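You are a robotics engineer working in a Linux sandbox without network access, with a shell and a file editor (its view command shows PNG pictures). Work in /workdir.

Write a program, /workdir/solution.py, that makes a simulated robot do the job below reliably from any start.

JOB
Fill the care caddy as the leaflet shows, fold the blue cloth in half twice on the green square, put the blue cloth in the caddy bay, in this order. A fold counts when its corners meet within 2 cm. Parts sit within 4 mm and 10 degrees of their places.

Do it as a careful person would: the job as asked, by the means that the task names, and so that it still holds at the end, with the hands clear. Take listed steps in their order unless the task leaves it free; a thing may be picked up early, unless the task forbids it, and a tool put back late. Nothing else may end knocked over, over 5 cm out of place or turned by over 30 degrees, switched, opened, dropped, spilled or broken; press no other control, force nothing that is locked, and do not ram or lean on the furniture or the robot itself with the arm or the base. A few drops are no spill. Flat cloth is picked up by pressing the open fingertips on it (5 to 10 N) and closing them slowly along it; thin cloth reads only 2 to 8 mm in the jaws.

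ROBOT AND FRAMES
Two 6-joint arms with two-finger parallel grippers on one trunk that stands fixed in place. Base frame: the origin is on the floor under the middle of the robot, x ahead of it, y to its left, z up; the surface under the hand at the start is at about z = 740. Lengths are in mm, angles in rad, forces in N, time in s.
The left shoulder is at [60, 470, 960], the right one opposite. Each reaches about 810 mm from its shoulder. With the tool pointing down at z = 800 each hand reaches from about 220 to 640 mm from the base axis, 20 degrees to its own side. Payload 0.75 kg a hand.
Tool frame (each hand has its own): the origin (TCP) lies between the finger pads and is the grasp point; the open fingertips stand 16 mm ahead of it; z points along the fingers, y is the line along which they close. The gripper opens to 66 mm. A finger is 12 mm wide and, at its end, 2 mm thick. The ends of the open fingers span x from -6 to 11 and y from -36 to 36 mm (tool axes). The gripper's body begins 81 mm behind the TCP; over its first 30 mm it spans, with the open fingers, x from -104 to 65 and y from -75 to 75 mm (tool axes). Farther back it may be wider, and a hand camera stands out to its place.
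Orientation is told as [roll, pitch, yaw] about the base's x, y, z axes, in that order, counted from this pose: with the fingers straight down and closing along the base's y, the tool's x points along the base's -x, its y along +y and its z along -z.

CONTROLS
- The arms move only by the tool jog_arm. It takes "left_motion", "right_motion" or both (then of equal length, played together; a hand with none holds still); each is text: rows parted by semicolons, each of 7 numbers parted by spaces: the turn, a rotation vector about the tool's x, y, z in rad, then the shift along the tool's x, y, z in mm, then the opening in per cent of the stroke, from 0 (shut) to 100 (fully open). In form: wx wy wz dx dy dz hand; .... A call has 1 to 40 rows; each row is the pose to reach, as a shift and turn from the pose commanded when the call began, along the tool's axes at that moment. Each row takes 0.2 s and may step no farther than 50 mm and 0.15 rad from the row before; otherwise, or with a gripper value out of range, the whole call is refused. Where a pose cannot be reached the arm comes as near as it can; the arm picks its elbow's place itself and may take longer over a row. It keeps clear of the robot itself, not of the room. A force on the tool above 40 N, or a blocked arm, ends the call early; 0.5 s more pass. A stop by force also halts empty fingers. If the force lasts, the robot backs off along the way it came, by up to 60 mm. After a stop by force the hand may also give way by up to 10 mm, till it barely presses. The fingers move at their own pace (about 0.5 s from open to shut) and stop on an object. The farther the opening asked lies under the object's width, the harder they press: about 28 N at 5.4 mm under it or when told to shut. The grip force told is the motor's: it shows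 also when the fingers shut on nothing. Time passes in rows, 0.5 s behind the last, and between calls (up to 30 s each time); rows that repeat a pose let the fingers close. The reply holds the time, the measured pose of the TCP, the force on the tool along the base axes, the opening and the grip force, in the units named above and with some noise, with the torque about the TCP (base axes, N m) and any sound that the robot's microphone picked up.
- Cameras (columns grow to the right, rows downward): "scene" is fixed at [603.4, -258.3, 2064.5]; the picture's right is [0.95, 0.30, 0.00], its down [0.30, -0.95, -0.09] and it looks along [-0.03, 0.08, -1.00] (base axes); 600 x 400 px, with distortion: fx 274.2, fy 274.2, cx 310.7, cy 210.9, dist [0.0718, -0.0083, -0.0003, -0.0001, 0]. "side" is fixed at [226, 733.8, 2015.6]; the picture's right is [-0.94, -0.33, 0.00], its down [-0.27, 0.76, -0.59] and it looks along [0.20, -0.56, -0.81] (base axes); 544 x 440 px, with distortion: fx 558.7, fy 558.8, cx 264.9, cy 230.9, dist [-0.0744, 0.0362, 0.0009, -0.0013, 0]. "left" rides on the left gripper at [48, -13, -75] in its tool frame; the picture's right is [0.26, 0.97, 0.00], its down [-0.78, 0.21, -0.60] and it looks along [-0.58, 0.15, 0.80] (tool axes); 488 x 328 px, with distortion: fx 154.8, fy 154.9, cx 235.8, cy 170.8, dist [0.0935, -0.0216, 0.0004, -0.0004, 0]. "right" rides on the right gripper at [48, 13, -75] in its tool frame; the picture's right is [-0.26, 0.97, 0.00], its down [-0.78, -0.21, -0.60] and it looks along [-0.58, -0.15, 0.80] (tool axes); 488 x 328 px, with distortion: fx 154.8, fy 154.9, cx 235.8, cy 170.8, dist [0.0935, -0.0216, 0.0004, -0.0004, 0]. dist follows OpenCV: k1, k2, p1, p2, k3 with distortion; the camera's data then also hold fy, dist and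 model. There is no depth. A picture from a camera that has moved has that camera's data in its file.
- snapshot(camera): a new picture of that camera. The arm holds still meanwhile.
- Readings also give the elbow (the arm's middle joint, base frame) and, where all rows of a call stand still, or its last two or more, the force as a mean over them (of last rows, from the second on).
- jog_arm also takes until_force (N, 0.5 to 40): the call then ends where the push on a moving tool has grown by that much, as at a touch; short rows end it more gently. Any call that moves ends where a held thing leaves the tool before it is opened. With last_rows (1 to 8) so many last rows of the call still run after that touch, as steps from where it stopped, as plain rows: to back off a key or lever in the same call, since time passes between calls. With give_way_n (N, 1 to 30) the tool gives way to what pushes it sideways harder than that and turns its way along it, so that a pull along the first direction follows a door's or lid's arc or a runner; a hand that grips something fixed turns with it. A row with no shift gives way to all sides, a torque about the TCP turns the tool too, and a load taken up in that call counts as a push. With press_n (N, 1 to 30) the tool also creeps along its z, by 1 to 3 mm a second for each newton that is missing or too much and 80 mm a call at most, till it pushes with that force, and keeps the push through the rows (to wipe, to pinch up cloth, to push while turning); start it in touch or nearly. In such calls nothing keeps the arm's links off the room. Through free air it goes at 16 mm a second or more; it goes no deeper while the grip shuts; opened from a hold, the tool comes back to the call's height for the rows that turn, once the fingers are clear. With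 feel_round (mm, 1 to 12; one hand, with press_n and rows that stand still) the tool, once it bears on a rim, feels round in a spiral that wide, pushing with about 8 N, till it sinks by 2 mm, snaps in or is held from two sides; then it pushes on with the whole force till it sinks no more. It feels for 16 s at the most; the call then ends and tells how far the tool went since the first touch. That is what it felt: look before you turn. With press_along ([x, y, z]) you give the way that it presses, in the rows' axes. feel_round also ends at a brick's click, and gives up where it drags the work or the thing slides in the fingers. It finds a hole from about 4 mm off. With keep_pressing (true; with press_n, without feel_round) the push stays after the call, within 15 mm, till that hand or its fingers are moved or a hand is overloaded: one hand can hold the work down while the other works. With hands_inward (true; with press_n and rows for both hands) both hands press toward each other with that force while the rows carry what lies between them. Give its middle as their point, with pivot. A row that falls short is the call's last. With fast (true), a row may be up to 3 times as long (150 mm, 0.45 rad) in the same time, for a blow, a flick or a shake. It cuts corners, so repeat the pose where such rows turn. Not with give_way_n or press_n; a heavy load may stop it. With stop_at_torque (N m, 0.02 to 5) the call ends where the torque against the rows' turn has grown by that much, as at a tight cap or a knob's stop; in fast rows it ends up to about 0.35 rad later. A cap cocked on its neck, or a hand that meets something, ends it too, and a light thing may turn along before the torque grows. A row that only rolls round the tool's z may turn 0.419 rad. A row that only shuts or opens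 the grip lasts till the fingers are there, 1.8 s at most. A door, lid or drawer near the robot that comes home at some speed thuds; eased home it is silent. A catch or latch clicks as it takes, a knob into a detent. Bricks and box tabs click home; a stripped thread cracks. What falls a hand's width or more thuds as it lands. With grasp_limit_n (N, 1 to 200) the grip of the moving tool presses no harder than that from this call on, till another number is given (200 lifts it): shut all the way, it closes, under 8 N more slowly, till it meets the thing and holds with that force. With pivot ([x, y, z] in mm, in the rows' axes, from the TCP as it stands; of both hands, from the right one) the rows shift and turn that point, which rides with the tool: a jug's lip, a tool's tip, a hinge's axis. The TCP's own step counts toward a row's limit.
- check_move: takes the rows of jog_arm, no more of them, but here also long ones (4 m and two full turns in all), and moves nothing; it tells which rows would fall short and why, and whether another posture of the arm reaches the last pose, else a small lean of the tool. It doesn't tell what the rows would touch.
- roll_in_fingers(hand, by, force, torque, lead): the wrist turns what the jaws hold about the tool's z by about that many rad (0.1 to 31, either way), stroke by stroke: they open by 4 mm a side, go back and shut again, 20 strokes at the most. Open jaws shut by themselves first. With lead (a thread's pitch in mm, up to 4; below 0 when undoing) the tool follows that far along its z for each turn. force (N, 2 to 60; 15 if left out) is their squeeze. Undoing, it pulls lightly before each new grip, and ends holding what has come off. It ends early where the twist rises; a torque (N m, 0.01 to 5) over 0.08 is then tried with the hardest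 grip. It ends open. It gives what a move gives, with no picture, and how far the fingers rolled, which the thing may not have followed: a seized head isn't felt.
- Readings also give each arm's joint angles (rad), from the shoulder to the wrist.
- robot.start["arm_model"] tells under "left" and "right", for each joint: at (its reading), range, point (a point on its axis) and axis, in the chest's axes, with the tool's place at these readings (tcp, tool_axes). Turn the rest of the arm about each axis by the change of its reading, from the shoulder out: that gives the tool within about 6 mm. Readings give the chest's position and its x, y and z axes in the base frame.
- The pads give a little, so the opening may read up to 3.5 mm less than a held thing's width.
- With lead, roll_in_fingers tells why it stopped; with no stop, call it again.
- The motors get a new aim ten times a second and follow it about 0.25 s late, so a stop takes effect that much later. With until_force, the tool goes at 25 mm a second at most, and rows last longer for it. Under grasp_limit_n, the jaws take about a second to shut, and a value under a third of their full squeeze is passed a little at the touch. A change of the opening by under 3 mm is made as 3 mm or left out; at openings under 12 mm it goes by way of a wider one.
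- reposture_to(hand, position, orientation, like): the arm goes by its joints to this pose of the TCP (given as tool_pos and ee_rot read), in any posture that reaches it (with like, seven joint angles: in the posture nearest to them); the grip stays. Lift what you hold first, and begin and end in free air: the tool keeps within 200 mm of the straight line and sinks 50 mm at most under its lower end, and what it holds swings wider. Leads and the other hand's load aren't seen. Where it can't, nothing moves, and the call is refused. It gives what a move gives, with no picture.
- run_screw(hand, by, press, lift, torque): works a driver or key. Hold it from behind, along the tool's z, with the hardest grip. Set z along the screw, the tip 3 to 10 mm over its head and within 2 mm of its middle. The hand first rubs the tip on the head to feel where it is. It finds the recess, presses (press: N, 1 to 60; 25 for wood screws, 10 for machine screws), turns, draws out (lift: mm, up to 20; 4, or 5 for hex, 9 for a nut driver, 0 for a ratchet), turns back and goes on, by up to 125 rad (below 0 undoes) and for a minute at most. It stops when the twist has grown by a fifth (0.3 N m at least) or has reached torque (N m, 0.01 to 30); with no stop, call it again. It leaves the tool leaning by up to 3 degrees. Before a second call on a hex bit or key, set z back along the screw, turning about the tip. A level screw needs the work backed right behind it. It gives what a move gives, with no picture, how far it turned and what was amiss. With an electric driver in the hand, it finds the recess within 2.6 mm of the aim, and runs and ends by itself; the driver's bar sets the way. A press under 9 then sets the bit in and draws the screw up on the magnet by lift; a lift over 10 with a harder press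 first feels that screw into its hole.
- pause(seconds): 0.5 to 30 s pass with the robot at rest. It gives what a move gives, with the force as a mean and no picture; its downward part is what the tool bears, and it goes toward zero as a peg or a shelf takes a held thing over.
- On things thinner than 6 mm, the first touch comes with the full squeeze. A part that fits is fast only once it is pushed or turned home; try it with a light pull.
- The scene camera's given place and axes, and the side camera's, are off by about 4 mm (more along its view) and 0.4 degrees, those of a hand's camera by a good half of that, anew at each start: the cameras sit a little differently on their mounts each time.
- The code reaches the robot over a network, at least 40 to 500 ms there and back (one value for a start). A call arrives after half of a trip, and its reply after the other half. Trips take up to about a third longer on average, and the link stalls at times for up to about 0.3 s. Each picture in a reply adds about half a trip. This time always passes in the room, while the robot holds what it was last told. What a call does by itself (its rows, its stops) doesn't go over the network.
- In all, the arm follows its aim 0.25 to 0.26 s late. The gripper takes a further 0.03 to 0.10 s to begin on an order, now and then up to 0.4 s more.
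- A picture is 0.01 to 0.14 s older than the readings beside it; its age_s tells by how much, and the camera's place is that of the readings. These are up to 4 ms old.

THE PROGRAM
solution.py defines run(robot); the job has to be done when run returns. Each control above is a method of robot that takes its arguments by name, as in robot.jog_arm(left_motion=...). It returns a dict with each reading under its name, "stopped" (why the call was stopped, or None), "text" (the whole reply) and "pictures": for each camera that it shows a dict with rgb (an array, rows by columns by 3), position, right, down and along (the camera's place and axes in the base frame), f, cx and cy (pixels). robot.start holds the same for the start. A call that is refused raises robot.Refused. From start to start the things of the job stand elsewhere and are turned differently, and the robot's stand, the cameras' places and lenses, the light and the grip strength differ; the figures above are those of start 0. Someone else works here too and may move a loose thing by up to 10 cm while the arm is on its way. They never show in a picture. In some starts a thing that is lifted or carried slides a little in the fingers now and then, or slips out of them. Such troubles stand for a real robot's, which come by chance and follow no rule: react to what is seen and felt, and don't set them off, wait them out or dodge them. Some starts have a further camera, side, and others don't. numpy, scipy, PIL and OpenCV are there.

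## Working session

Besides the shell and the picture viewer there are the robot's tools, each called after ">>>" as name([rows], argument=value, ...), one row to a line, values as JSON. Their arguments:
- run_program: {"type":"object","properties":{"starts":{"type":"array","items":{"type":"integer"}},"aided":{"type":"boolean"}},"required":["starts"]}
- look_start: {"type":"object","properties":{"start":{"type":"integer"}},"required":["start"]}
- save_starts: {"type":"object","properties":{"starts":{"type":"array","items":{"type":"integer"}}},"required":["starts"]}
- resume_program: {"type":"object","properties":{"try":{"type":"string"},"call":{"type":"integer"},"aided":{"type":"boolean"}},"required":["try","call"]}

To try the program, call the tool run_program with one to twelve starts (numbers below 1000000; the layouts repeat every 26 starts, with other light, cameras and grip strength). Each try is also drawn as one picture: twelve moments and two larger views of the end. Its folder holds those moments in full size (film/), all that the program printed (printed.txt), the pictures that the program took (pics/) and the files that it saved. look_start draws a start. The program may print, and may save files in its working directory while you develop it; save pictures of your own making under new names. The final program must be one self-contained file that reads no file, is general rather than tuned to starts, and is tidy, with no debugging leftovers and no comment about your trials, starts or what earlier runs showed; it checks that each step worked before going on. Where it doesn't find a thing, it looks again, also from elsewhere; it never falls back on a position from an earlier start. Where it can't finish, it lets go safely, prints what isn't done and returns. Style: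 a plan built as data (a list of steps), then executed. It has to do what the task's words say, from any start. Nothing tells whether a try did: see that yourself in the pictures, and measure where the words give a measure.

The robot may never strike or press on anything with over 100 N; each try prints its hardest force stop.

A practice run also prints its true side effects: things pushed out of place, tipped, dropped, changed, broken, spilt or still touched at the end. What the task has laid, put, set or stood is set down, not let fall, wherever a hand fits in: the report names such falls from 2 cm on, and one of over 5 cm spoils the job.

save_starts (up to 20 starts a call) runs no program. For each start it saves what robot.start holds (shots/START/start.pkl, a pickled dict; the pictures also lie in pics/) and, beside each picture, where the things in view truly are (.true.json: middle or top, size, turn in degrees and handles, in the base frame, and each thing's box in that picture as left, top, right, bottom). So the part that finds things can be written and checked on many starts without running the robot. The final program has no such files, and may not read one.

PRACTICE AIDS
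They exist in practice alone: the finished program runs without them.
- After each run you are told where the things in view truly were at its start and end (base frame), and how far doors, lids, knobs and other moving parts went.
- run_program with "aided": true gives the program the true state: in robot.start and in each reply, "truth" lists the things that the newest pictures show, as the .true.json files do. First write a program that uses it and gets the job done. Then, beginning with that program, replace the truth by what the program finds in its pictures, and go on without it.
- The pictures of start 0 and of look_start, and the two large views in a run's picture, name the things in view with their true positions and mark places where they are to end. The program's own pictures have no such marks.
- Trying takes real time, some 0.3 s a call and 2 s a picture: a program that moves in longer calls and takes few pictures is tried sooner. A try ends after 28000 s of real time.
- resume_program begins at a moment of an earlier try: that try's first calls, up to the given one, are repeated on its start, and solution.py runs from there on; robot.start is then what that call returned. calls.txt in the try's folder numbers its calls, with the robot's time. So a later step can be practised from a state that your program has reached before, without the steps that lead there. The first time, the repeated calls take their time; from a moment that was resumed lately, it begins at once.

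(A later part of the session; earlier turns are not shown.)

View /workdir/v/b.png

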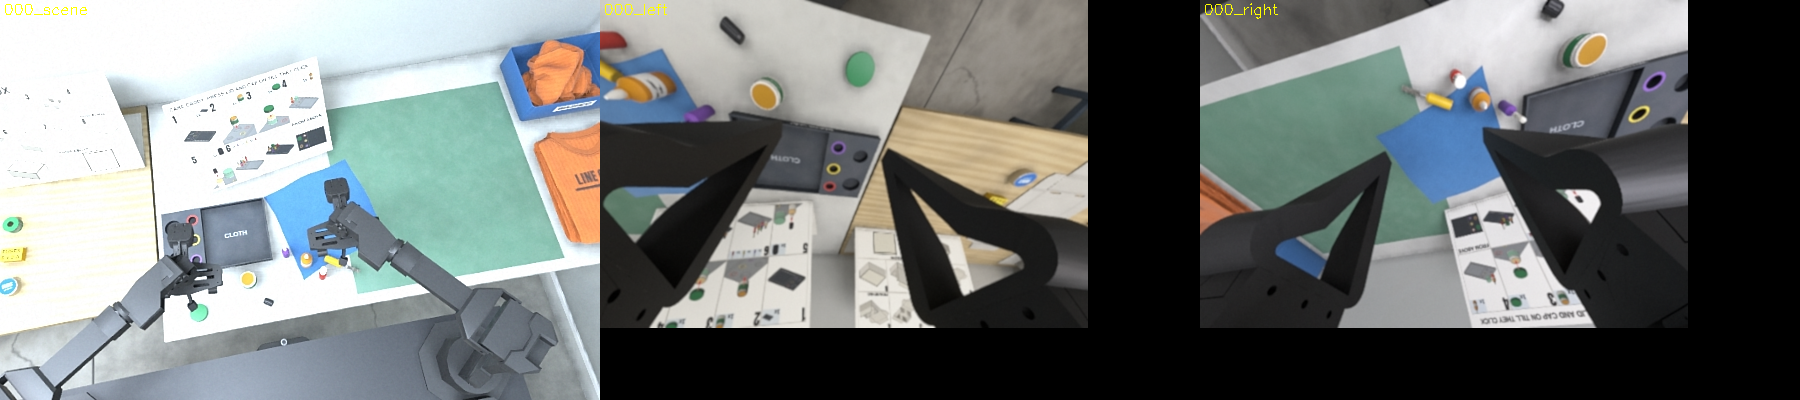

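```bash
cd /workdir; cat v/o4S.txt | tail -20; cat v/o4H.txt | tail -20; ps aux | grep o4.py | head; ls src exp dev sim; wc -l src/*
```

```text
agent     4766  0.0  0.0   4320  2608 ?        S    22:50   0:00 grep o4.py
dev:
__pycache__
clothlib.py
kin.py
recal.py
replay.py
t_cam.py
view.py
wrap.py

exp:
cloth1.py
cloth10.py
cloth11.py
cloth12.py
cloth13.py
cloth14.py
cloth15.py
cloth16.py
cloth17.py
cloth2.py
cloth3.py
cloth4.py
cloth5.py
cloth6.py
cloth7.py
cloth8.py
cloth9.py
model.py

sim:
cloth.py
cma.py
ep2.pkl
episodes.pkl
episodes.py
fit.py
fit2.py
fold.py
g.py
jit.py
o1.py
o1_corner.pkl
o2.pkl
o2.py
o3.pkl
o3.py
o4.py
par2.pkl
pool1.pkl
pool1.py
s1.py
t1.py
t2.py
t3.py

src:
00_head.py
10_geometry.py
20_arm.py
25_gripper.py
30_picture.py
40_calibration.py
   23 src/00_head.py
   72 src/10_geometry.py
  207 src/20_arm.py
   70 src/25_gripper.py
  158 src/30_picture.py
  231 src/40_calibration.py
  761 total
```

```bash
cd /workdir; cat src/00_head.py src/10_geometry.py src/20_arm.py
```

```text
"""Fill the care caddy, fold the blue cloth twice on the green square and lay it in the caddy's bay.

Lengths are in mm and poses are 4 x 4 matrices in the base frame, unless a name says otherwise.
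"""
import itertools
from dataclasses import dataclass, field

import cv2
import numpy as np
from scipy import ndimage
from scipy.optimize import least_squares
from scipy.spatial.transform import Rotation

TABLE = 740.0                     # height of the table top
DECK = TABLE + 20                 # height of the caddy's top face
FLOOR = TABLE + 4                 # height of the floor of its bay and pockets
UP = np.array([0.0, 0.0, 1.0])


class Trouble(Exception):
    """A step did not work out."""


# ---------------------------------------------------------------- geometry

def turn(vector):
    return cv2.Rodrigues(np.asarray(vector, float))[0]


def turn_vector(matrix):
    return Rotation.from_matrix(matrix[:3, :3]).as_rotvec()


def pose(point=(0, 0, 0), axes=None):
    result = np.eye(4)
    result[:3, 3] = point
    if axes is not None:
        result[:3, :3] = axes
    return result


def flat_pose(x, y, yaw, z=TABLE):
    return pose([x, y, z], turn([0, 0, yaw]))


def inverse(frame):
    return pose(-frame[:3, :3].T @ frame[:3, 3], frame[:3, :3].T)


def apply(frame, points):
    return np.asarray(points, float) @ frame[:3, :3].T + frame[:3, 3]


def shifted(frame, shift):
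    return pose(frame[:3, 3] + shift, frame[:3, :3])


def blend(first, second, share):
    axes = turn(share * turn_vector(second[:3, :3] @ first[:3, :3].T)) @ first[:3, :3]
    return pose(first[:3, 3] + share * (second[:3, 3] - first[:3, 3]), axes)


def unit(vectors):
    vectors = np.asarray(vectors, float)
    return vectors / np.maximum(np.linalg.norm(vectors, axis=-1, keepdims=True), 1e-9)


def norm(vector):
    return float(np.linalg.norm(vector))


def bearing(vector):
    """Direction of a vector seen from above, in degrees."""
    return float(np.degrees(np.arctan2(vector[1], vector[0])))


def level(degrees):
    """The horizontal unit vector with that bearing."""
    return np.array([np.cos(np.radians(degrees)), np.sin(np.radians(degrees)), 0.0])


def circle(count):
    angles = np.arange(count) * 2 * np.pi / count
    return np.c_[np.cos(angles), np.sin(angles), np.zeros(count)]


FINGERS_DOWN = np.diag([-1.0, 1.0, -1.0])


def tool_pose(point, heading, tilt=0.0, spin=0.0):
    """Fingers down, then leaning by tilt towards the heading and spun about themselves (degrees)."""
    axes = Rotation.from_euler("ZYZ", [heading, -tilt, spin], degrees=True).as_matrix()
    return pose(point, axes @ FINGERS_DOWN)


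# ---------------------------------------------------------------- arms

UPPER_ARM, FOREARM, HAND = 305.85, 300.0, 199.7
UPPER_ARM_RISE = 1.3748           # elevation of the upper arm at joint reading zero
STROKE = 66.0                     # opening of the gripper
JOINTS = [0, 1, 3, 4, 5, 6]       # the robot lists a seventh joint that does not move
SAG = np.radians([0.0, -0.22, -0.17, 0.0, 0.0, 0.0])        # how far a joint's aim has to lead it,
FRICTION = np.radians([0.17, 0.55, 0.3, 0.3, 0.2, 0.28])    # for its load and in the way it moves
AGILITY = np.radians([0.3, 0.07, 0.14, 0.8, 0.8, 0.8])      # how much of a fine correction each joint takes on
MAX_ROWS = 40


class Arm:
    """One arm: its kinematics, the errors of its readings, and its motions in true coordinates."""

    def __init__(self, robot, name):
        self.robot, self.name = robot, name
        self.sign = 1 if name == "right" else -1
        model = robot.start["arm_model"][name]
        self.shoulder = np.round(robot.start["chest position"], -1) + model["point"][1]
        self.limits = np.array(model["range"])[JOINTS]
        self.errors = np.zeros(15)      # joint offsets, shift of the base, shift and turn of the camera
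        self.opening = STROKE
        self.white = white_of(robot.start["pictures"][name]["rgb"])
        self.take_readings(robot.start)
        self.command, self.doubt = self.reading, 0.2
        self.mount = inverse(self.reading) @ camera_pose(robot.start["pictures"][name])

    def take_readings(self, reply):
        axes = Rotation.from_euler("xyz", reply[f"{self.name}_ee_rot"]).as_matrix() @ FINGERS_DOWN
        self.reading = pose(reply[f"{self.name}_tool_pos"], axes)
        self.joints = np.array(reply[f"{self.name}_joint angles"])[JOINTS]
        self.width = reply[f"{self.name}_gripper_width"]
        self.force = np.array(reply[f"{self.name}_contact_force"])
        self.reply = reply

    def forward(self, joints):
        """The pose of the tool of a faultless arm at these joint angles."""
        sign = self.sign
        axes = turn([0, 0, sign * joints[0]])
        wrist = self.shoulder + axes @ turn([0, joints[1] - UPPER_ARM_RISE, 0])[:, 0] * UPPER_ARM
        axes = axes @ turn([0, joints[1] + joints[2] - np.pi / 2, 0])
        wrist = wrist + axes[:, 0] * FOREARM
        axes = axes @ turn([sign * joints[3], 0, 0]) @ turn([0, joints[4] + np.pi / 2, 0])
        axes = axes @ turn([0, 0, sign * joints[5]])
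        return pose(wrist + axes[:, 2] * HAND, axes)

    def backward(self, tool):
        """The joint angles of a faultless arm for this pose, stretched out if it is too far."""
        wrist = tool[:3, 3] - HAND * tool[:3, 2] - self.shoulder
        heading = np.arctan2(wrist[1], wrist[0])
        span = np.clip(norm(wrist), 60, UPPER_ARM + FOREARM - 1)
        rise = np.arctan2(wrist[2], np.hypot(wrist[0], wrist[1]))
        upper = rise + np.arccos((UPPER_ARM ** 2 + span ** 2 - FOREARM ** 2) / (2 * UPPER_ARM * span))
        fore = rise - np.arccos((FOREARM ** 2 + span ** 2 - UPPER_ARM ** 2) / (2 * FOREARM * span))
        axes = turn([0, 0, heading]) @ turn([0, -fore, 0])
        along, side, above = axes.T @ tool[:3, 2]
        roll, pitch = np.arctan2(side, -above), np.arccos(np.clip(along, -1, 1))
        rest = (axes @ turn([roll, 0, 0]) @ turn([0, pitch + np.pi / 2, 0])).T @ tool[:3, 0]
        shoulder = UPPER_ARM_RISE - upper
        return np.array([self.sign * heading, shoulder, np.pi / 2 - shoulder - fore,
                         self.sign * roll, pitch, self.sign * np.arctan2(rest[1], rest[0])])

    def true_pose(self, joints, errors=None):
        errors = self.errors if errors is None else errors
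        return shifted(self.forward(joints + errors[:6]), errors[6:9])

    def corrected(self, reading, joints, errors=None):
        """Where the tool truly is when it is read at this pose."""
        return self.true_pose(joints, errors) @ inverse(self.forward(joints)) @ reading

    def true_mount(self, errors=None):
        errors = self.errors if errors is None else errors
        return pose(self.mount[:3, 3] + errors[9:12], turn(errors[12:15]) @ self.mount[:3, :3])

    def joints_for(self, tool):
        """The joint readings at which the tool truly has this pose."""
        return self.backward(shifted(tool, -self.errors[6:9])) - self.errors[:6]

    @property
    def tool(self):
        return self.corrected(self.reading, self.joints)

    def heading_to(self, point):
        return bearing(np.asarray(point)[:2] - self.shoulder[:2])

    def slack(self, tool):
        """How far this pose is inside the arm's comfortable range (mm, or as much at the joints)."""
        joints = self.joints_for(tool)
        span = norm(tool[:3, 3] - HAND * tool[:3, 2] - self.shoulder - self.errors[6:9])
        room = min(np.min(joints - self.limits[:, 0]), np.min(self.limits[:, 1] - joints)) - 0.1
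        wrist = min(joints[4] - 0.3, 2.2 - abs(joints[3]))
        return min(592 - span, 150 * min(room, wrist))

    def jog(self, path, openings=None, **options):
        """Send the arm through these joint readings, one for each row."""
        openings = [self.opening] * len(path) if openings is None else list(openings)
        for first in range(0, len(path), MAX_ROWS):
            rows, back = [], inverse(self.command)
            for joints, opening in zip(path[first:first + MAX_ROWS], openings[first:]):
                goal = self.forward(joints)
                step = back @ goal
                rows.append(" ".join(f"{v:.4f}" for v in
                                     (*turn_vector(step), *step[:3, 3], 100 * opening / STROKE)))
            self.take_readings(self.robot.jog_arm(**{f"{self.name}_motion": ";".join(rows)}, **options))
            self.opening = opening
            # Rows count from the robot's own aim, which it moves untold when it halts or presses.
            halted = self.reply["stopped"] or "out of reach" in self.reply["text"]
            self.command = self.reading if halted else goal
            if "press_n" in options and not halted:
                sunk = self.reading[2, 3] - 1.8 * options["press_n"] - goal[2, 3]
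                along = goal[:3, :3] @ options.get("press_along", UP)
                self.command = shifted(goal, along * sunk / along[2])
            self.doubt = 1.0 if halted or "press_n" in options else self.doubt
            if halted:
                return False
        return True

    def aim(self):
        return self.backward(self.command)

    def free_move(self, way, speed):
        """A move through free air; how far it ends from its goal tells where the robot's aim has got to."""
        arrived = self.follow(way, speed)
        if arrived:
            miss = self.reading @ inverse(self.forward(way(1)))
            self.command = blend(self.command, miss @ self.command, self.doubt)
            self.doubt = max(self.doubt / (1 + self.doubt), 0.2)
        return arrived

    def follow(self, way, speed, keep_lead=False, **options):
        """Move along way(0..1), which gives joint readings, easing in and out."""
        shares = np.linspace(0, 1, 41)
        samples = [self.forward(way(s)) for s in shares]
        times = np.cumsum([0] + [max(norm(b[:3, 3] - a[:3, 3]) / min(speed * 0.2, 44),
                                     norm(turn_vector(b @ inverse(a))) / 0.125, 1e-6)
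                                 for a, b in zip(samples, samples[1:])])
        count = int(np.ceil(times[-1])) + 3
        pace = np.minimum(np.minimum(np.arange(1, count + 1), np.arange(count, 0, -1)) / 2.5, 1)
        first_lead, path = self.aim() - way(0), []
        for row, s in enumerate(np.interp(np.cumsum(pace) / pace.sum(), times / times[-1], shares)):
            moving = np.clip((way(s) - way(max(s - 0.1, 0))) / np.radians(0.1), -1, 1)
            taken_up = 0 if keep_lead else min((row + 1) / 4, 1)
            path.append(way(s) + (1 - taken_up) * first_lead + taken_up * (SAG + moving * FRICTION))
        return self.jog(path, **options)

    def arc(self, tool):
        """The shortest way of the joints to a pose, lifted where it would dip under its two ends."""
        start, goal, heights = self.joints, self.joints_for(tool), (self.tool[2, 3], tool[2, 3])

        def way(s):
            between = self.true_pose(start + s * (goal - start))
            return self.joints_for(shifted(between, UP * max(np.interp(s, (0, 1), heights) - between[2, 3], 0)))
        return way

    def swing(self, tool, speed=220):
        return self.free_move(self.arc(tool), speed)

    def lift(self, height, speed=150):
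        """Go straight up to a height."""
        tool = self.tool
        return self.free_move(lambda s: self.joints_for(shifted(tool, s * (height - tool[2, 3]) * UP)), speed)

    def trace(self, way, speed=150, **options):
        """Move the tool through the poses way(0..1), beginning where it is."""
        return self.follow(lambda s: self.joints_for(way(s)), speed, **options)

    def line(self, tool, speed=150, **options):
        start = self.tool
        return self.trace(lambda s: blend(start, tool, s), speed, **options)

    def creep(self, shift, speed=30, **options):
        """Go on by a short straight step with the joints loaded as they are."""
        return self.line(shifted(self.tool, shift), speed, keep_lead=True, **options)

    def settle(self, tool, across=0.7, lean=3.0, point=(0, 0, 0), tries=6):
        """Work off what friction leaves between a point of the tool and its place at that pose, seen from above.

        across (mm) and lean (degrees) say what may be left; the wrist, which sticks least, does the most.
        """
        allowed = np.r_[across, across, np.radians([lean, lean, 2.0])]

        def miss_of(at):
            return np.r_[(apply(tool, point) - apply(at, point))[:2], turn_vector(tool @ inverse(at))] / allowed

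        for _ in range(tries):
            miss = miss_of(self.tool)
            if max(norm(miss[:2]), norm(miss[2:4]), abs(miss[4])) < 1:
                return True
            here = miss_of(self.true_pose(self.joints))
            slopes = np.array([here - miss_of(self.true_pose(self.joints + 1e-3 * step))
                               for step in np.diag(AGILITY)]).T / 1e-3
            change = AGILITY * (slopes.T @ np.linalg.solve(slopes @ slopes.T + 0.1 * np.eye(5), miss))
            change *= min(1, np.radians(3) / np.abs(change).max())
            way = np.sign(change) * (np.abs(change) > np.radians(0.07))
            lead = self.aim() - self.joints
            self.jog([self.aim() + 0.85 * change + way * np.clip(0.6 * FRICTION - way * (lead - SAG), 0, 1.5 * FRICTION)])
        return False

    def set_opening(self, opening, rows=1, **options):
        openings = np.linspace(self.opening, opening, rows + 1)[1:]
        return self.jog([self.aim()] * rows, openings, **options)

    def look(self):
        return Picture(self.robot.snapshot(camera=self.name)["pictures"][self.name], self)
```

```bash
cd /workdir; cat src/25_gripper.py src/30_picture.py
```

```text
# ---------------------------------------------------------------- the gripper's shape and what it must keep off

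FINGERTIP = 16.0
FINGER_SECTIONS = np.array([      # in the tool frame: z, least x, greatest x, inner face, outer face
    (FINGERTIP, -5, 9, 0, 3), (-28, -18, 23, 2, 15), (-40, -23, 29, 3, 25), (-56, -25, 29, 4, 26),
    (-60, -19, 22, 4, 25), (-81, -19, 22, 4, 23)], float)


def finger_corners(width, side):
    """The four corners of each cross-section of one finger."""
    return np.array([[(x, side * (width / 2 + y), z) for x in (low, high) for y in (inner, outer)]
                     for z, low, high, inner, outer in FINGER_SECTIONS])


def finger_mask(picture):
    """Where the fingers hide the room from their hand's camera."""
    mask = np.zeros(picture.size, np.uint8)
    for side in (-1, 1):
        sections = picture.pixels(apply(picture.tool, finger_corners(picture.width, side)))
        for pair in zip(sections, sections[1:]):
            cv2.fillConvexPoly(mask, cv2.convexHull(np.vstack(pair).round().astype(np.int32)), 255)
    return cv2.dilate(mask, np.ones((5, 5), np.uint8))


def box_points(*ranges, spacing=16):
    axes = [np.linspace(low, high, int((high - low) / spacing) + 2) for low, high in ranges]
    points = np.stack(np.meshgrid(*axes), -1).reshape(-1, 3)
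    return points[np.any((points == points.min(0)) | (points == points.max(0)), 1)]


HAND_POINTS = np.vstack([box_points((-25, 27), (-75, 75), (-102, -81)),                 # rail
                         box_points((-40, 25), (-30, 30), (-200, -102), spacing=30),    # motor and wrist
                         box_points((40, 65), (-24, 24), (-95, -70)),                   # camera
                         box_points((-108, -55), (-22, 22), (-140, -95), spacing=22)])  # bracket


def finger_points(width):
    """Points on the outer faces and the edges of both fingers."""
    points = []
    for side in (-1, 1):
        corners = finger_corners(width, side)
        corners = np.concatenate([corners, corners[:, 1::2].mean(1, keepdims=True)], 1)
        for first, second in zip(corners, corners[1:]):
            points += list(np.linspace(first, second, int((first[0, 2] - second[0, 2]) / 8) + 1, endpoint=False))
    return np.vstack(points)


@dataclass
class Block:
    """A box to keep off, or with round set an upright cylinder in its frame."""
    frame: np.ndarray
    half: tuple
    round: bool = False

    def distance(self, points):
        local = np.abs(apply(inverse(self.frame), points))
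        if self.round:
            local = np.stack([np.hypot(local[..., 0], local[..., 1]), local[..., 2]], -1)
        beyond = local - self.half
        return np.linalg.norm(np.maximum(beyond, 0), axis=-1) + np.minimum(beyond.max(-1), 0)


def clearance(points, blocks):
    return min(float(block.distance(points).min()) for block in blocks)


ROBOT_BLOCKS = [Block(pose([0, 0, 600]), (195, 700, 250)),
                *(Block(pose([60, y, 900]), (125, 130), round=True) for y in (470, -470))]


# ---------------------------------------------------------------- pictures

def camera_pose(data):
    u, _, vt = np.linalg.svd(np.array([data["right"], data["down"], data["along"]], float).T)
    return pose(data["position"], u @ vt)


def white_of(rgb):
    """How a camera renders the light grey of the table, judged from the pale things in one picture."""
    pixels = rgb.reshape(-1, 3)[::5].astype(np.float32)
    bright, dim = pixels.max(1), pixels.min(1)
    pale = (bright - dim < 0.25 * bright) & (bright < 253)
    if pale.sum() < 200:
        return np.full(3, max(np.percentile(bright, 90), 60), np.float32)
    cast = np.median(pixels[pale & (dim >= np.percentile(dim[pale], 75))], 0)
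    return np.float32(cast / cast.mean() * max(np.percentile(dim, 94), 120))


class Picture:
    """A picture with its camera, scaled to make the table white; one from a hand follows its arm's calibration."""

    def __init__(self, data, arm=None):
        self.focal = np.array([data["f"], data.get("fy", data["f"])], float)
        self.centre = np.array([data["cx"], data["cy"]], float) - 0.5
        self.dist = np.array(data.get("dist", np.zeros(5)), float)
        self.camera = camera_pose(data)
        self.arm = arm
        self.raw = data["rgb"]
        self.size = self.raw.shape[:2]
        if arm:
            self.reading, self.joints, self.width = self.camera @ inverse(arm.mount), arm.joints, arm.width
            self.update()
        else:
            self.hidden, self.rgb = np.zeros(self.size, np.uint8), self.raw / white_of(self.raw)

    def update(self):
        self.tool = self.arm.corrected(self.reading, self.joints)
        self.camera = self.tool @ self.arm.true_mount()
        self.hidden, self.rgb = finger_mask(self), self.raw / self.arm.white

    @property
    def eye(self):
        return self.camera[:3, 3]

    def pixels(self, points, camera=None):
        local = apply(inverse(self.camera if camera is None else camera), points)
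        flat = local[..., :2] / np.maximum(local[..., 2:], 1e-3)
        x, y = flat[..., 0], flat[..., 1]
        k1, k2, p1, p2, k3 = self.dist
        r2 = np.minimum(x * x + y * y, 3.6)
        gain = 1 + r2 * (k1 + r2 * (k2 + r2 * k3))
        bent = np.stack([x * gain + 2 * p1 * x * y + p2 * (r2 + 2 * x * x),
                         y * gain + p1 * (r2 + 2 * y * y) + 2 * p2 * x * y], -1)
        return np.clip(bent * self.focal + self.centre, -5000, 5000)

    def rays(self, pixels):
        flat = (np.asarray(pixels, float).reshape(-1, 2) - self.centre) / self.focal
        flat = cv2.undistortPointsIter(flat[:, None], np.eye(3), self.dist, None, None, (3, 30, 1e-9))[:, 0]
        return unit(np.c_[flat, np.ones(len(flat))] @ self.camera[:3, :3].T)

    def on_plane(self, pixels, z):
        rays = self.rays(pixels)
        return self.eye + rays * (z - self.eye[2]) / np.minimum(rays[:, 2:], -1e-3)

    def sample(self, layer, pixels, outside=0.0):
        flat = pixels.reshape(-1, 2).astype(np.float32)
        count = len(flat)
        flat = np.resize(flat, (count // 1024 + 1, 1024, 2))
        values = cv2.remap(layer, flat, None, cv2.INTER_LINEAR, borderValue=(outside,) * 4)
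        return values.reshape(-1, *layer.shape[2:])[:count].reshape(pixels.shape[:-1] + layer.shape[2:])

    def shows(self, pixels):
        return self.sample(self.hidden, pixels, 255) == 0

    def find_edges(self, edges, reach):
        """Look across each expected edge for the place where its colour signal falls off."""
        at = self.pixels(edges.points)
        along = self.pixels(edges.points + 0.1 * edges.tangents) - at
        across = unit(np.c_[-along[:, 1], along[:, 0]])
        across *= np.sign(np.sum(across * (self.pixels(edges.points + 0.1 * edges.normals) - at), 1))[:, None]
        steps = np.arange(-reach - 1.5, reach + 1.51, 0.25)
        probes = at[:, None] + across[:, None] * steps[:, None]
        signal = np.einsum("nsc,nc->ns", self.sample(self.rgb, probes), edges.colours[:, :3])
        signal = np.maximum(signal + edges.colours[:, 3:], -0.03)
        fall = ndimage.gaussian_filter1d(signal[:, :-8] - signal[:, 8:], 1.5, axis=1)
        steps, rows = steps[4:-4], np.arange(len(at))
        peaks = np.zeros(fall.shape, bool)
        peaks[:, 1:-1] = (fall[:, 1:-1] >= fall[:, :-2]) & (fall[:, 1:-1] > fall[:, 2:])
        best = np.argmax(fall * peaks * np.exp(-0.5 * (steps / reach) ** 2), 1).clip(1, len(steps) - 2)
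        before, peak, after = (fall[rows, best + k] for k in (-1, 0, 1))
        offset = steps[best] + 0.25 * np.clip(0.5 * (before - after) / np.minimum(before - 2 * peak + after, -1e-6), -1, 1)
        visible = self.shows(probes[:, ::3]).all(1)
        return EdgeHits(at + across * offset[:, None], across, visible, visible & peaks[rows, best] & (peak > 0.035))


@dataclass
class Edges:
    """Points on expected edges; each one's colour signal is higher behind its normal than ahead of it."""
    points: np.ndarray
    tangents: np.ndarray
    normals: np.ndarray
    colours: np.ndarray

    @staticmethod
    def of(points, tangents, normals, colour):
        shape = np.shape(points)
        return Edges(*(np.broadcast_to(np.asarray(a, float), shape) for a in (points, tangents, normals)),
                     np.tile(SIGNALS[colour], (shape[0], 1)))

    @staticmethod
    def join(parts):
        return Edges(*(np.vstack(arrays) for arrays in zip(*(vars(part).values() for part in parts))))

    def moved(self, frame):
        axes = frame[:3, :3].T
        return Edges(apply(frame, self.points), self.tangents @ axes, self.normals @ axes, self.colours)

    def only(self, chosen):
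        return Edges(*(array[chosen] for array in vars(self).values()))


@dataclass
class EdgeHits:
    pixels: np.ndarray
    across: np.ndarray
    visible: np.ndarray
    found: np.ndarray

    def misses(self, pixels):
        return np.sum((pixels - self.pixels) * self.across, 1)[self.found]


SIGNALS = {                       # weights of red, green, blue and one that make a colour stand out from the table
    "red": (1.0, -0.6, -0.4, 0), "yellow": (0.5, 0.5, -1.0, 0), "purple": (0.6, -1.1, 0.5, 0),
    "orange": (1.0, 0.0, -1.0, 0), "green": (-1.0, 1.3, -0.3, 0), "blue": (-0.6, -0.4, 1.0, 0),
    "dark": (-0.33, -0.34, -0.33, 1), "light": (0.33, 0.34, 0.33, 0),
}


def signal_of(rgb, colour):
    return rgb @ np.float32(SIGNALS[colour][:3]) + SIGNALS[colour][3]


def rim(centre, radius, colour, count=24):
    around = circle(count)
    return Edges.of(np.asarray(centre) + radius * around, np.cross(UP, around), around, colour)


def rectangle(half_x, half_y, colour, spacing):
    sides = []
    for normal, depth, half in (((1, 0, 0), half_x, half_y), ((-1, 0, 0), half_x, half_y),
                                ((0, 1, 0), half_y, half_x), ((0, -1, 0), half_y, half_x)):
        tangent = np.cross(UP, normal)
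        places = np.arange(-half + spacing / 2, half, spacing)[:, None]
        sides.append(Edges.of(depth * np.array(normal) + places * tangent, tangent, normal, colour))
    return Edges.join(sides)
```

```bash
cd /workdir; cat src/40_calibration.py; cat build.py dev/wrap.py dev/view.py env.sh
```

```text
# ---------------------------------------------------------------- caddy, green square and calibration

CADDY_HALF = (95.0, 150.0)        # in the caddy's frame the bay lies towards -y, the pockets towards +y
HOLES = {"tub": (45.0, 117.8, 23.5), "bottle": (-45.0, 117.8, 17.25),           # x, y, radius
         "red": (60.0, 61.2, 11.25), "yellow": (0.0, 61.2, 11.25), "purple": (-60.0, 61.2, 11.25)}
RING_COLOURS = ("red", "yellow", "purple")
RING_RADIUS = 16.0
BAY_CENTRE, BAY_HALF = np.array([0.0, -55.0, 0.0]), 90.0
SQUARE_HALF = 300.0
SQUARE_EDGES = rectangle(SQUARE_HALF, SQUARE_HALF, "green", 15)


def caddy_edges(caddy, eye, holes=HOLES):
    """The caddy's edges in its own frame, without those whose near wall would blur them."""
    parts = []
    for name, (x, y, radius) in ((name, HOLES[name]) for name in holes):
        if name in RING_COLOURS:
            hole = rim((x, y, 0), radius, name)
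            parts += [rim((x, y, 0), RING_RADIUS, name),
                      Edges(hole.points, hole.tangents, -hole.normals, hole.colours)]
        else:
            parts.append(rim((x, y, 0), radius, "dark", 32))
    outline = rectangle(*CADDY_HALF, "dark", 10)
    facing = np.sum((apply(inverse(caddy), eye) - outline.points) * outline.normals, 1) > 0
    return Edges.join(parts + [outline.only(~facing)])


def leaflet_block(caddy):
    """The room behind the caddy, where the leaflet leans."""
    foot = caddy @ pose([CADDY_HALF[0] + 20, -100, TABLE - DECK], turn([0, np.radians(27), 0]))
    return Block(foot @ pose([100, 0, 150]), (100, 380, 150))


def table_grid(x_range, y_range, step, z):
    x, y = np.meshgrid(np.arange(*x_range, step), np.arange(*y_range, step), indexing="ij")
    return np.stack([x, y, np.full(x.shape, z)], -1)


def find_caddy(picture):
    """The caddy's pose from its three coloured rings, with a score, as this picture alone shows it."""
    step = 2.0
    grid = table_grid((200, 900), (-300, 550), step, DECK)
    pixels = picture.pixels(grid)
    rgb = picture.sample(picture.rgb, pixels) * picture.shows(pixels)[..., None]
    distance = np.hypot(*np.mgrid[-12:13, -12:13]) * step
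    on, inside, outside = (np.float32(m / m.sum()) for m in
                           (abs(distance - 13.6) < 2.6, distance < 7, abs(distance - 22) < 2.5))
    dark = np.clip((0.85 - cv2.filter2D(rgb.min(2), -1, outside)) * 4, 0, 1)
    peaks = {}
    for colour in RING_COLOURS:
        signal = signal_of(rgb, colour).clip(0)
        ring, core, surround = (cv2.filter2D(signal, -1, kernel) for kernel in (on, inside, outside))
        score = (ring - np.maximum(core, surround)) * dark
        found = np.argwhere((score == ndimage.maximum_filter(score, 9)) & (score > 0.015))
        peaks[colour] = sorted(((score[i, j], *grid[i, j]) for i, j in found), reverse=True)[:6]
    best = 0.0, None
    for triple in itertools.product(*peaks.values()):
        scores, (red, yellow, purple) = np.array(triple)[:, 0], np.array(triple)[:, 1:]
        score = np.prod(scores) ** (1 / 3)
        if 95 < norm(red - purple) < 150 and norm(yellow - (red + purple) / 2) < 6 and score > best[0]:
            yaw = np.radians(bearing(red - purple))
            centre = yellow - turn([0, 0, yaw]) @ [*HOLES["yellow"][:2], 0]
            best = score, (flat_pose(*centre[:2], yaw, DECK), picture.pixels(np.array([red, yellow, purple])))
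    return best


def find_square(pictures):
    """The green square's pose: where a square of its size covers most green and is rimmed by least."""
    step = 5.0
    grid = table_grid((0, 1200), (-1300, 200), step, TABLE)
    green = np.zeros(grid.shape[:2], np.float32)
    for picture in pictures:
        pixels = picture.pixels(grid)
        rgb = picture.sample(picture.rgb, pixels)
        seen = picture.shows(pixels) & (rgb.max(2) > 0.3) & (signal_of(rgb, "blue") < 0.15)
        green += np.where(signal_of(rgb, "green") > 0.18 * rgb.max(2), 1, -1) * seen
    offsets = np.stack(np.mgrid[-88:89, -88:89], -1) * step
    best = 0.0, None
    for yaw in np.radians(np.arange(-44, 45, 2)):
        kernel = np.float32(np.abs(offsets @ turn([0, 0, yaw])[:2, :2]).max(2) < SQUARE_HALF)
        score = cv2.filter2D(green, -1, kernel / kernel.sum(), borderType=cv2.BORDER_CONSTANT)
        if score.max() > best[0]:
            best = score.max(), flat_pose(*grid.reshape(-1, 3)[score.argmax(), :2], yaw)
    return best[1] if best[0] > 0.4 else None


ERROR_SCALE = np.r_[np.radians([2, 1, 1, 5, 3, 3]), 5, 5, 1.0, 2.5, 2.5, 2.5, np.radians([0.25] * 3)]


class Calibration:
    """Finds the errors of both arms' readings together with the places of the caddy and the square."""

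    def __init__(self, arms, caddy, square):
        self.arms, self.guesses = arms, (caddy, square)
        self.pictures, self.rings = [], []
        self.values = np.zeros(15 * len(arms) + 6)

    def unpack(self, values):
        errors = {arm: values[15 * k:15 * k + 15] * ERROR_SCALE for k, arm in enumerate(self.arms)}
        marks = [guess @ flat_pose(15 * x, 15 * y, 0.04 * yaw, 0)
                 for guess, (x, y, yaw) in zip(self.guesses, values[-6:].reshape(2, 3))]
        return errors, marks

    def add(self, picture):
        """Take in a picture; its rings, where they show, give the first rough correction."""
        self.pictures.append(picture)
        score, found = find_caddy(picture)
        if score > 0.06 and norm(found[0][:3, 3] - self.guesses[0][:3, 3]) < 120:
            centres = [[*HOLES[colour][:2], 0] for colour in RING_COLOURS]
            self.rings.append((picture, 0, centres, lambda at: 3 * (at - found[1]).ravel()))
            self.solve(self.rings, 3.0)

    def refine(self, reaches=(30, 20, 14, 10, 7, 5, 3.5, 2.5, 1.5)):
        """Fit the edges from coarse to fine; returns for each arm the share of visible edge points that fit."""
        for reach in reaches:
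            terms, fitting = [], {arm: [] for arm in self.arms}
            for picture in self.pictures:
                caddy, square = self.unpack(self.values)[1]
                marks = [(1, square, SQUARE_EDGES)]
                if reach < 15:
                    marks.append((0, caddy, caddy_edges(caddy, picture.eye, HOLES if reach < 6 else ())))
                for index, mark, edges in marks:
                    edges = edges.only(np.linalg.norm(apply(mark, edges.points) - picture.eye, axis=1) < 650)
                    if len(edges.points):
                        hits = picture.find_edges(edges.moved(mark), reach)
                        terms.append((picture, index, edges.points, hits.misses))
                        good = np.sum(np.abs(hits.misses(picture.pixels(apply(mark, edges.points)))) < 0.8)
                        fitting[picture.arm].append((good, hits.visible.sum()))
            self.solve(terms + self.rings * (reach > 3), reach / 4, rounds=2)
        return {arm: good / max(visible, 1) for arm in self.arms for good, visible in [np.sum(fitting[arm], 0)]}

    def balance(self):
        """Take each camera's white from the table beside the caddy."""
        points = apply(self.caddy, table_grid((-220, -110), (-120, 150), 8, TABLE - DECK).reshape(-1, 3))
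        for arm in self.arms:
            seen = np.vstack([p.sample(p.raw, p.pixels(points))[p.shows(p.pixels(points))]
                              for p in self.pictures if p.arm is arm]).astype(np.float32)
            if len(seen) > 200:
                arm.white = np.median(seen[seen.min(1) >= np.percentile(seen.min(1), 50)], 0)
        for picture in self.pictures:
            picture.update()

    def solve(self, terms, tolerance, rounds=3):
        def misses(values):
            errors, marks = self.unpack(values)
            cameras = {p: p.arm.corrected(p.reading, p.joints, errors[p.arm]) @ p.arm.true_mount(errors[p.arm])
                       for p in {term[0] for term in terms}}
            return np.concatenate([measure(picture.pixels(apply(marks[index], points), cameras[picture]))
                                   for picture, index, points, measure in terms])

        for _ in range(rounds):
            miss = misses(self.values)
            slopes = np.array([misses(self.values + 1e-3 * step) - miss for step in np.eye(len(self.values))]).T / 1e-3
            weights = 1 / (1 + (miss / (tolerance + np.median(np.abs(miss)))) ** 2) / max(tolerance, 1) ** 2
            normal = slopes.T @ (weights[:, None] * slopes) + np.eye(len(self.values))
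            self.values = self.values - np.linalg.solve(normal, slopes.T @ (weights * miss) + self.values)
        errors, (self.caddy, self.square) = self.unpack(self.values)
        for arm in self.arms:
            arm.errors = errors[arm]
        for picture in self.pictures:
            picture.update()


TRAVEL = TABLE + 170              # at this height of the tool everything on the table is passed over


def viewpoints(arm, target, count, blocks):
    """Poses, as unlike as can be, from which the hand's camera looks down on the target past the fingers."""
    options = []
    for swing, tilt, spin, gaze, height in itertools.product(
            (-25, 0, 25), (-20, -5, 10, 25, 40), range(-120, 121, 30), (5, 28), (TRAVEL, TRAVEL + 70)):
        tool = tool_pose((0, 0, 0), arm.heading_to(target) + swing, tilt, spin)
        sight = tool[:3, :3] @ turn([0, -np.radians(gaze), 0])[:, 2]
        eye = apply(tool, arm.mount[:3, 3])
        tool = shifted(tool, target - (target[2] - height - eye[2]) / min(sight[2], -0.01) * sight - eye)
        joints = arm.joints_for(tool)
        if (sight[2] < -0.6 and tool[0, 3] > 290 and arm.slack(tool) > 5 and abs(joints[3]) < 1.25
                and clearance(apply(tool, np.vstack([HAND_POINTS, [0, 0, FINGERTIP]])), blocks) > 45):
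            options.append((joints * [4, 2, 2, 2, 1.5, 1], tool))
    chosen = sorted(options, key=lambda option: abs(option[0][3]) + abs(option[0][5]))[:1]
    while 0 < len(chosen) < min(count, len(options)):
        chosen.append(max(options, key=lambda option: min(norm(option[0] - c[0]) for c in chosen)))
    return [tool for _, tool in sorted(chosen, key=lambda option: option[0][5])]


def park(arm):
    """Lift the hand and take it aside, out of the other's way."""
    rise(arm)
    heading = 0 if arm.name == "left" else -25
    arm.swing(tool_pose(arm.shoulder + 290 * level(heading) + [0, 0, 40], heading))


def rise(arm, height=TRAVEL):
    if arm.tool[2, 3] < height - 15:
        arm.lift(height)


def calibrate(robot, left, right):
    """Look at the caddy and the square from many sides until the arms' errors are known."""
    pictures = [Picture(data, {"left": left, "right": right}.get(name))
                for name, data in robot.start["pictures"].items()]
    park(right)
    caddy = square = None
    for y in (200, 50, 350, -50, None):
        score, found = max(map(find_caddy, pictures), key=lambda result: result[0])
        caddy = found[0] if score > 0.08 else None
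        square = find_square(pictures)
        if y is None or (caddy is not None and square is not None):
            break
        left.swing(tool_pose([380, y, TRAVEL + 70], -20))
        pictures += [left.look(), right.look(), Picture(robot.snapshot(camera="scene")["pictures"]["scene"])]
    if caddy is None or square is None:
        raise Trouble("the caddy or the green square is not to be seen")
    calibration = Calibration((left, right), caddy, square)
    holes = apply(caddy, [0, 80, 0])
    corners = sorted(apply(square, [(x, y, 0) for x in (-260, 260) for y in (-260, 260)]),
                     key=lambda corner: corner[0])[:2]
    for arm, targets in ((left, [(holes, 7)]), (right, [(apply(caddy, [0, 20, 0]), 4)] + [(corner, 3) for corner in corners])):
        for target, count in targets:
            for tool in viewpoints(arm, target, count, ROBOT_BLOCKS + [leaflet_block(caddy)]):
                arm.swing(tool)
                calibration.add(arm.look())
        park(arm)
    calibration.balance()
    shares = calibration.refine()
    print(f"calibrated on {len(calibration.pictures)} pictures;",
          ", ".join(f"{share:.0%} of the {arm.name} camera's edges fit" for arm, share in shares.items()))
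    calibration.rings = []
    return calibration


"""build.py [exp.py]: write lib.py (all of src); solution.py is the clean program, or a dev runner if an experiment is given."""
import sys,glob
src=''.join(open(f).read() for f in sorted(glob.glob('/workdir/src/*.py'))).rstrip()+'\n'
open('/workdir/lib.py','w').write(src)
if len(sys.argv)>1:
    src="import sys\nsys.path.insert(0,'/workdir')\nfrom lib import *\nfrom dev.wrap import *\n"+open(sys.argv[1]).read()+'\n\nrun=recorded(run)\n'
open('/workdir/solution.py','w').write(src)
import pickle, time, sys, traceback, glob, os
import numpy as np
np.set_printoptions(linewidth=200,suppress=True,precision=1)
class Rec:
    def __init__(s,robot): s._r=robot; s.start=robot.start; s.Refused=robot.Refused; s.log=[]; s.base=0; s.truth={t['name']:t for t in robot.start.get('truth',[])}
    def __reduce__(s): return (dict,())
    def __getattr__(s,n):
        if n.startswith('_'): raise AttributeError(n)
        def call(**kw):
            r=getattr(s._r,n)(**kw); s.log.append((n,kw,r))
            for t in r.get('truth',[]) or []: s.truth[t['name']]=t
            extra=[l for l in r['text'].split('\n') if not l.startswith(('left_','right_','chest','clock','left joints','right joints','taken','stops so far'))]
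            if extra or r['stopped']: print('   [%d]'%(s.base+len(s.log)),r['stopped'],extra)
            return r
        return call
    def checkpoint(s,state,name=''):
        import lib
        n=s.base+len(s.log); print(f'== checkpoint {n} {name}')
        pickle.dump((n,state,s.truth,s.log[-1][2].get('clock')),open(f'ck_{n:04d}.pkl','wb'))
    def restore(s,path):
        s.base,state,s.truth,_=pickle.load(open(path,'rb')); return state
def recorded(f):
    def g(robot):
        r=Rec(robot); t=time.time()
        try: f(r)
        except Exception: traceback.print_exc(file=sys.stdout)
        finally: pickle.dump((r.start,r.log),open('log.pkl','wb')); print('calls %d wall %.0f cpu %.0f'%(len(r.log),time.time()-t,time.process_time()))
    return g
from lib import *
def bgr(p,gain=200,gam=.8): return (p.rgb[...,::-1].clip(0,9)**gam*gain).clip(0,255).astype(np.uint8).copy()
def grid(ims,cols,out='/workdir/v/a.png',sc=1):
    ims=[cv2.resize(i,None,fx=sc,fy=sc,interpolation=cv2.INTER_AREA if sc<1 else cv2.INTER_CUBIC) for i in ims]
    H=max(i.shape[0] for i in ims);W=max(i.shape[1] for i in ims)
    ims=[cv2.copyMakeBorder(i,0,H-i.shape[0]+2,0,W-i.shape[1]+2,0) for i in ims]
    while len(ims)%cols: ims.append(ims[0]*0)
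    cv2.imwrite(out,np.vstack([np.hstack(ims[i:i+cols]) for i in range(0,len(ims),cols)]))
def label(im,t,at=(3,12)): cv2.putText(im,str(t),at,0,.42,(0,0,0),3); cv2.putText(im,str(t),at,0,.42,(0,255,255),1); return im
def top(p,xr,yr,res=1.5,z=TABLE,gain=200):
    """view from above: x up, y to the left"""
    x,y=np.meshgrid(np.arange(xr[1],xr[0],-res),np.arange(yr[1],yr[0],-res),indexing='ij')
    uv=p.pixels(np.stack([x,y,x*0+z],-1)); im=p.sample(p.rgb,uv)*(0.3+0.7*p.shows(uv))[...,None]
    return (im[...,::-1].clip(0,9)**.8*gain).clip(0,255).astype(np.uint8).copy()
def top_px(P,xr,yr,res=1.5): return (int(round((yr[1]-P[1])/res)),int(round((xr[1]-P[0])/res)))
export OMP_NUM_THREADS=1 OPENBLAS_NUM_THREADS=1 PYTHONPATH=/workdir:$PYTHONPATH
cd /workdir
```

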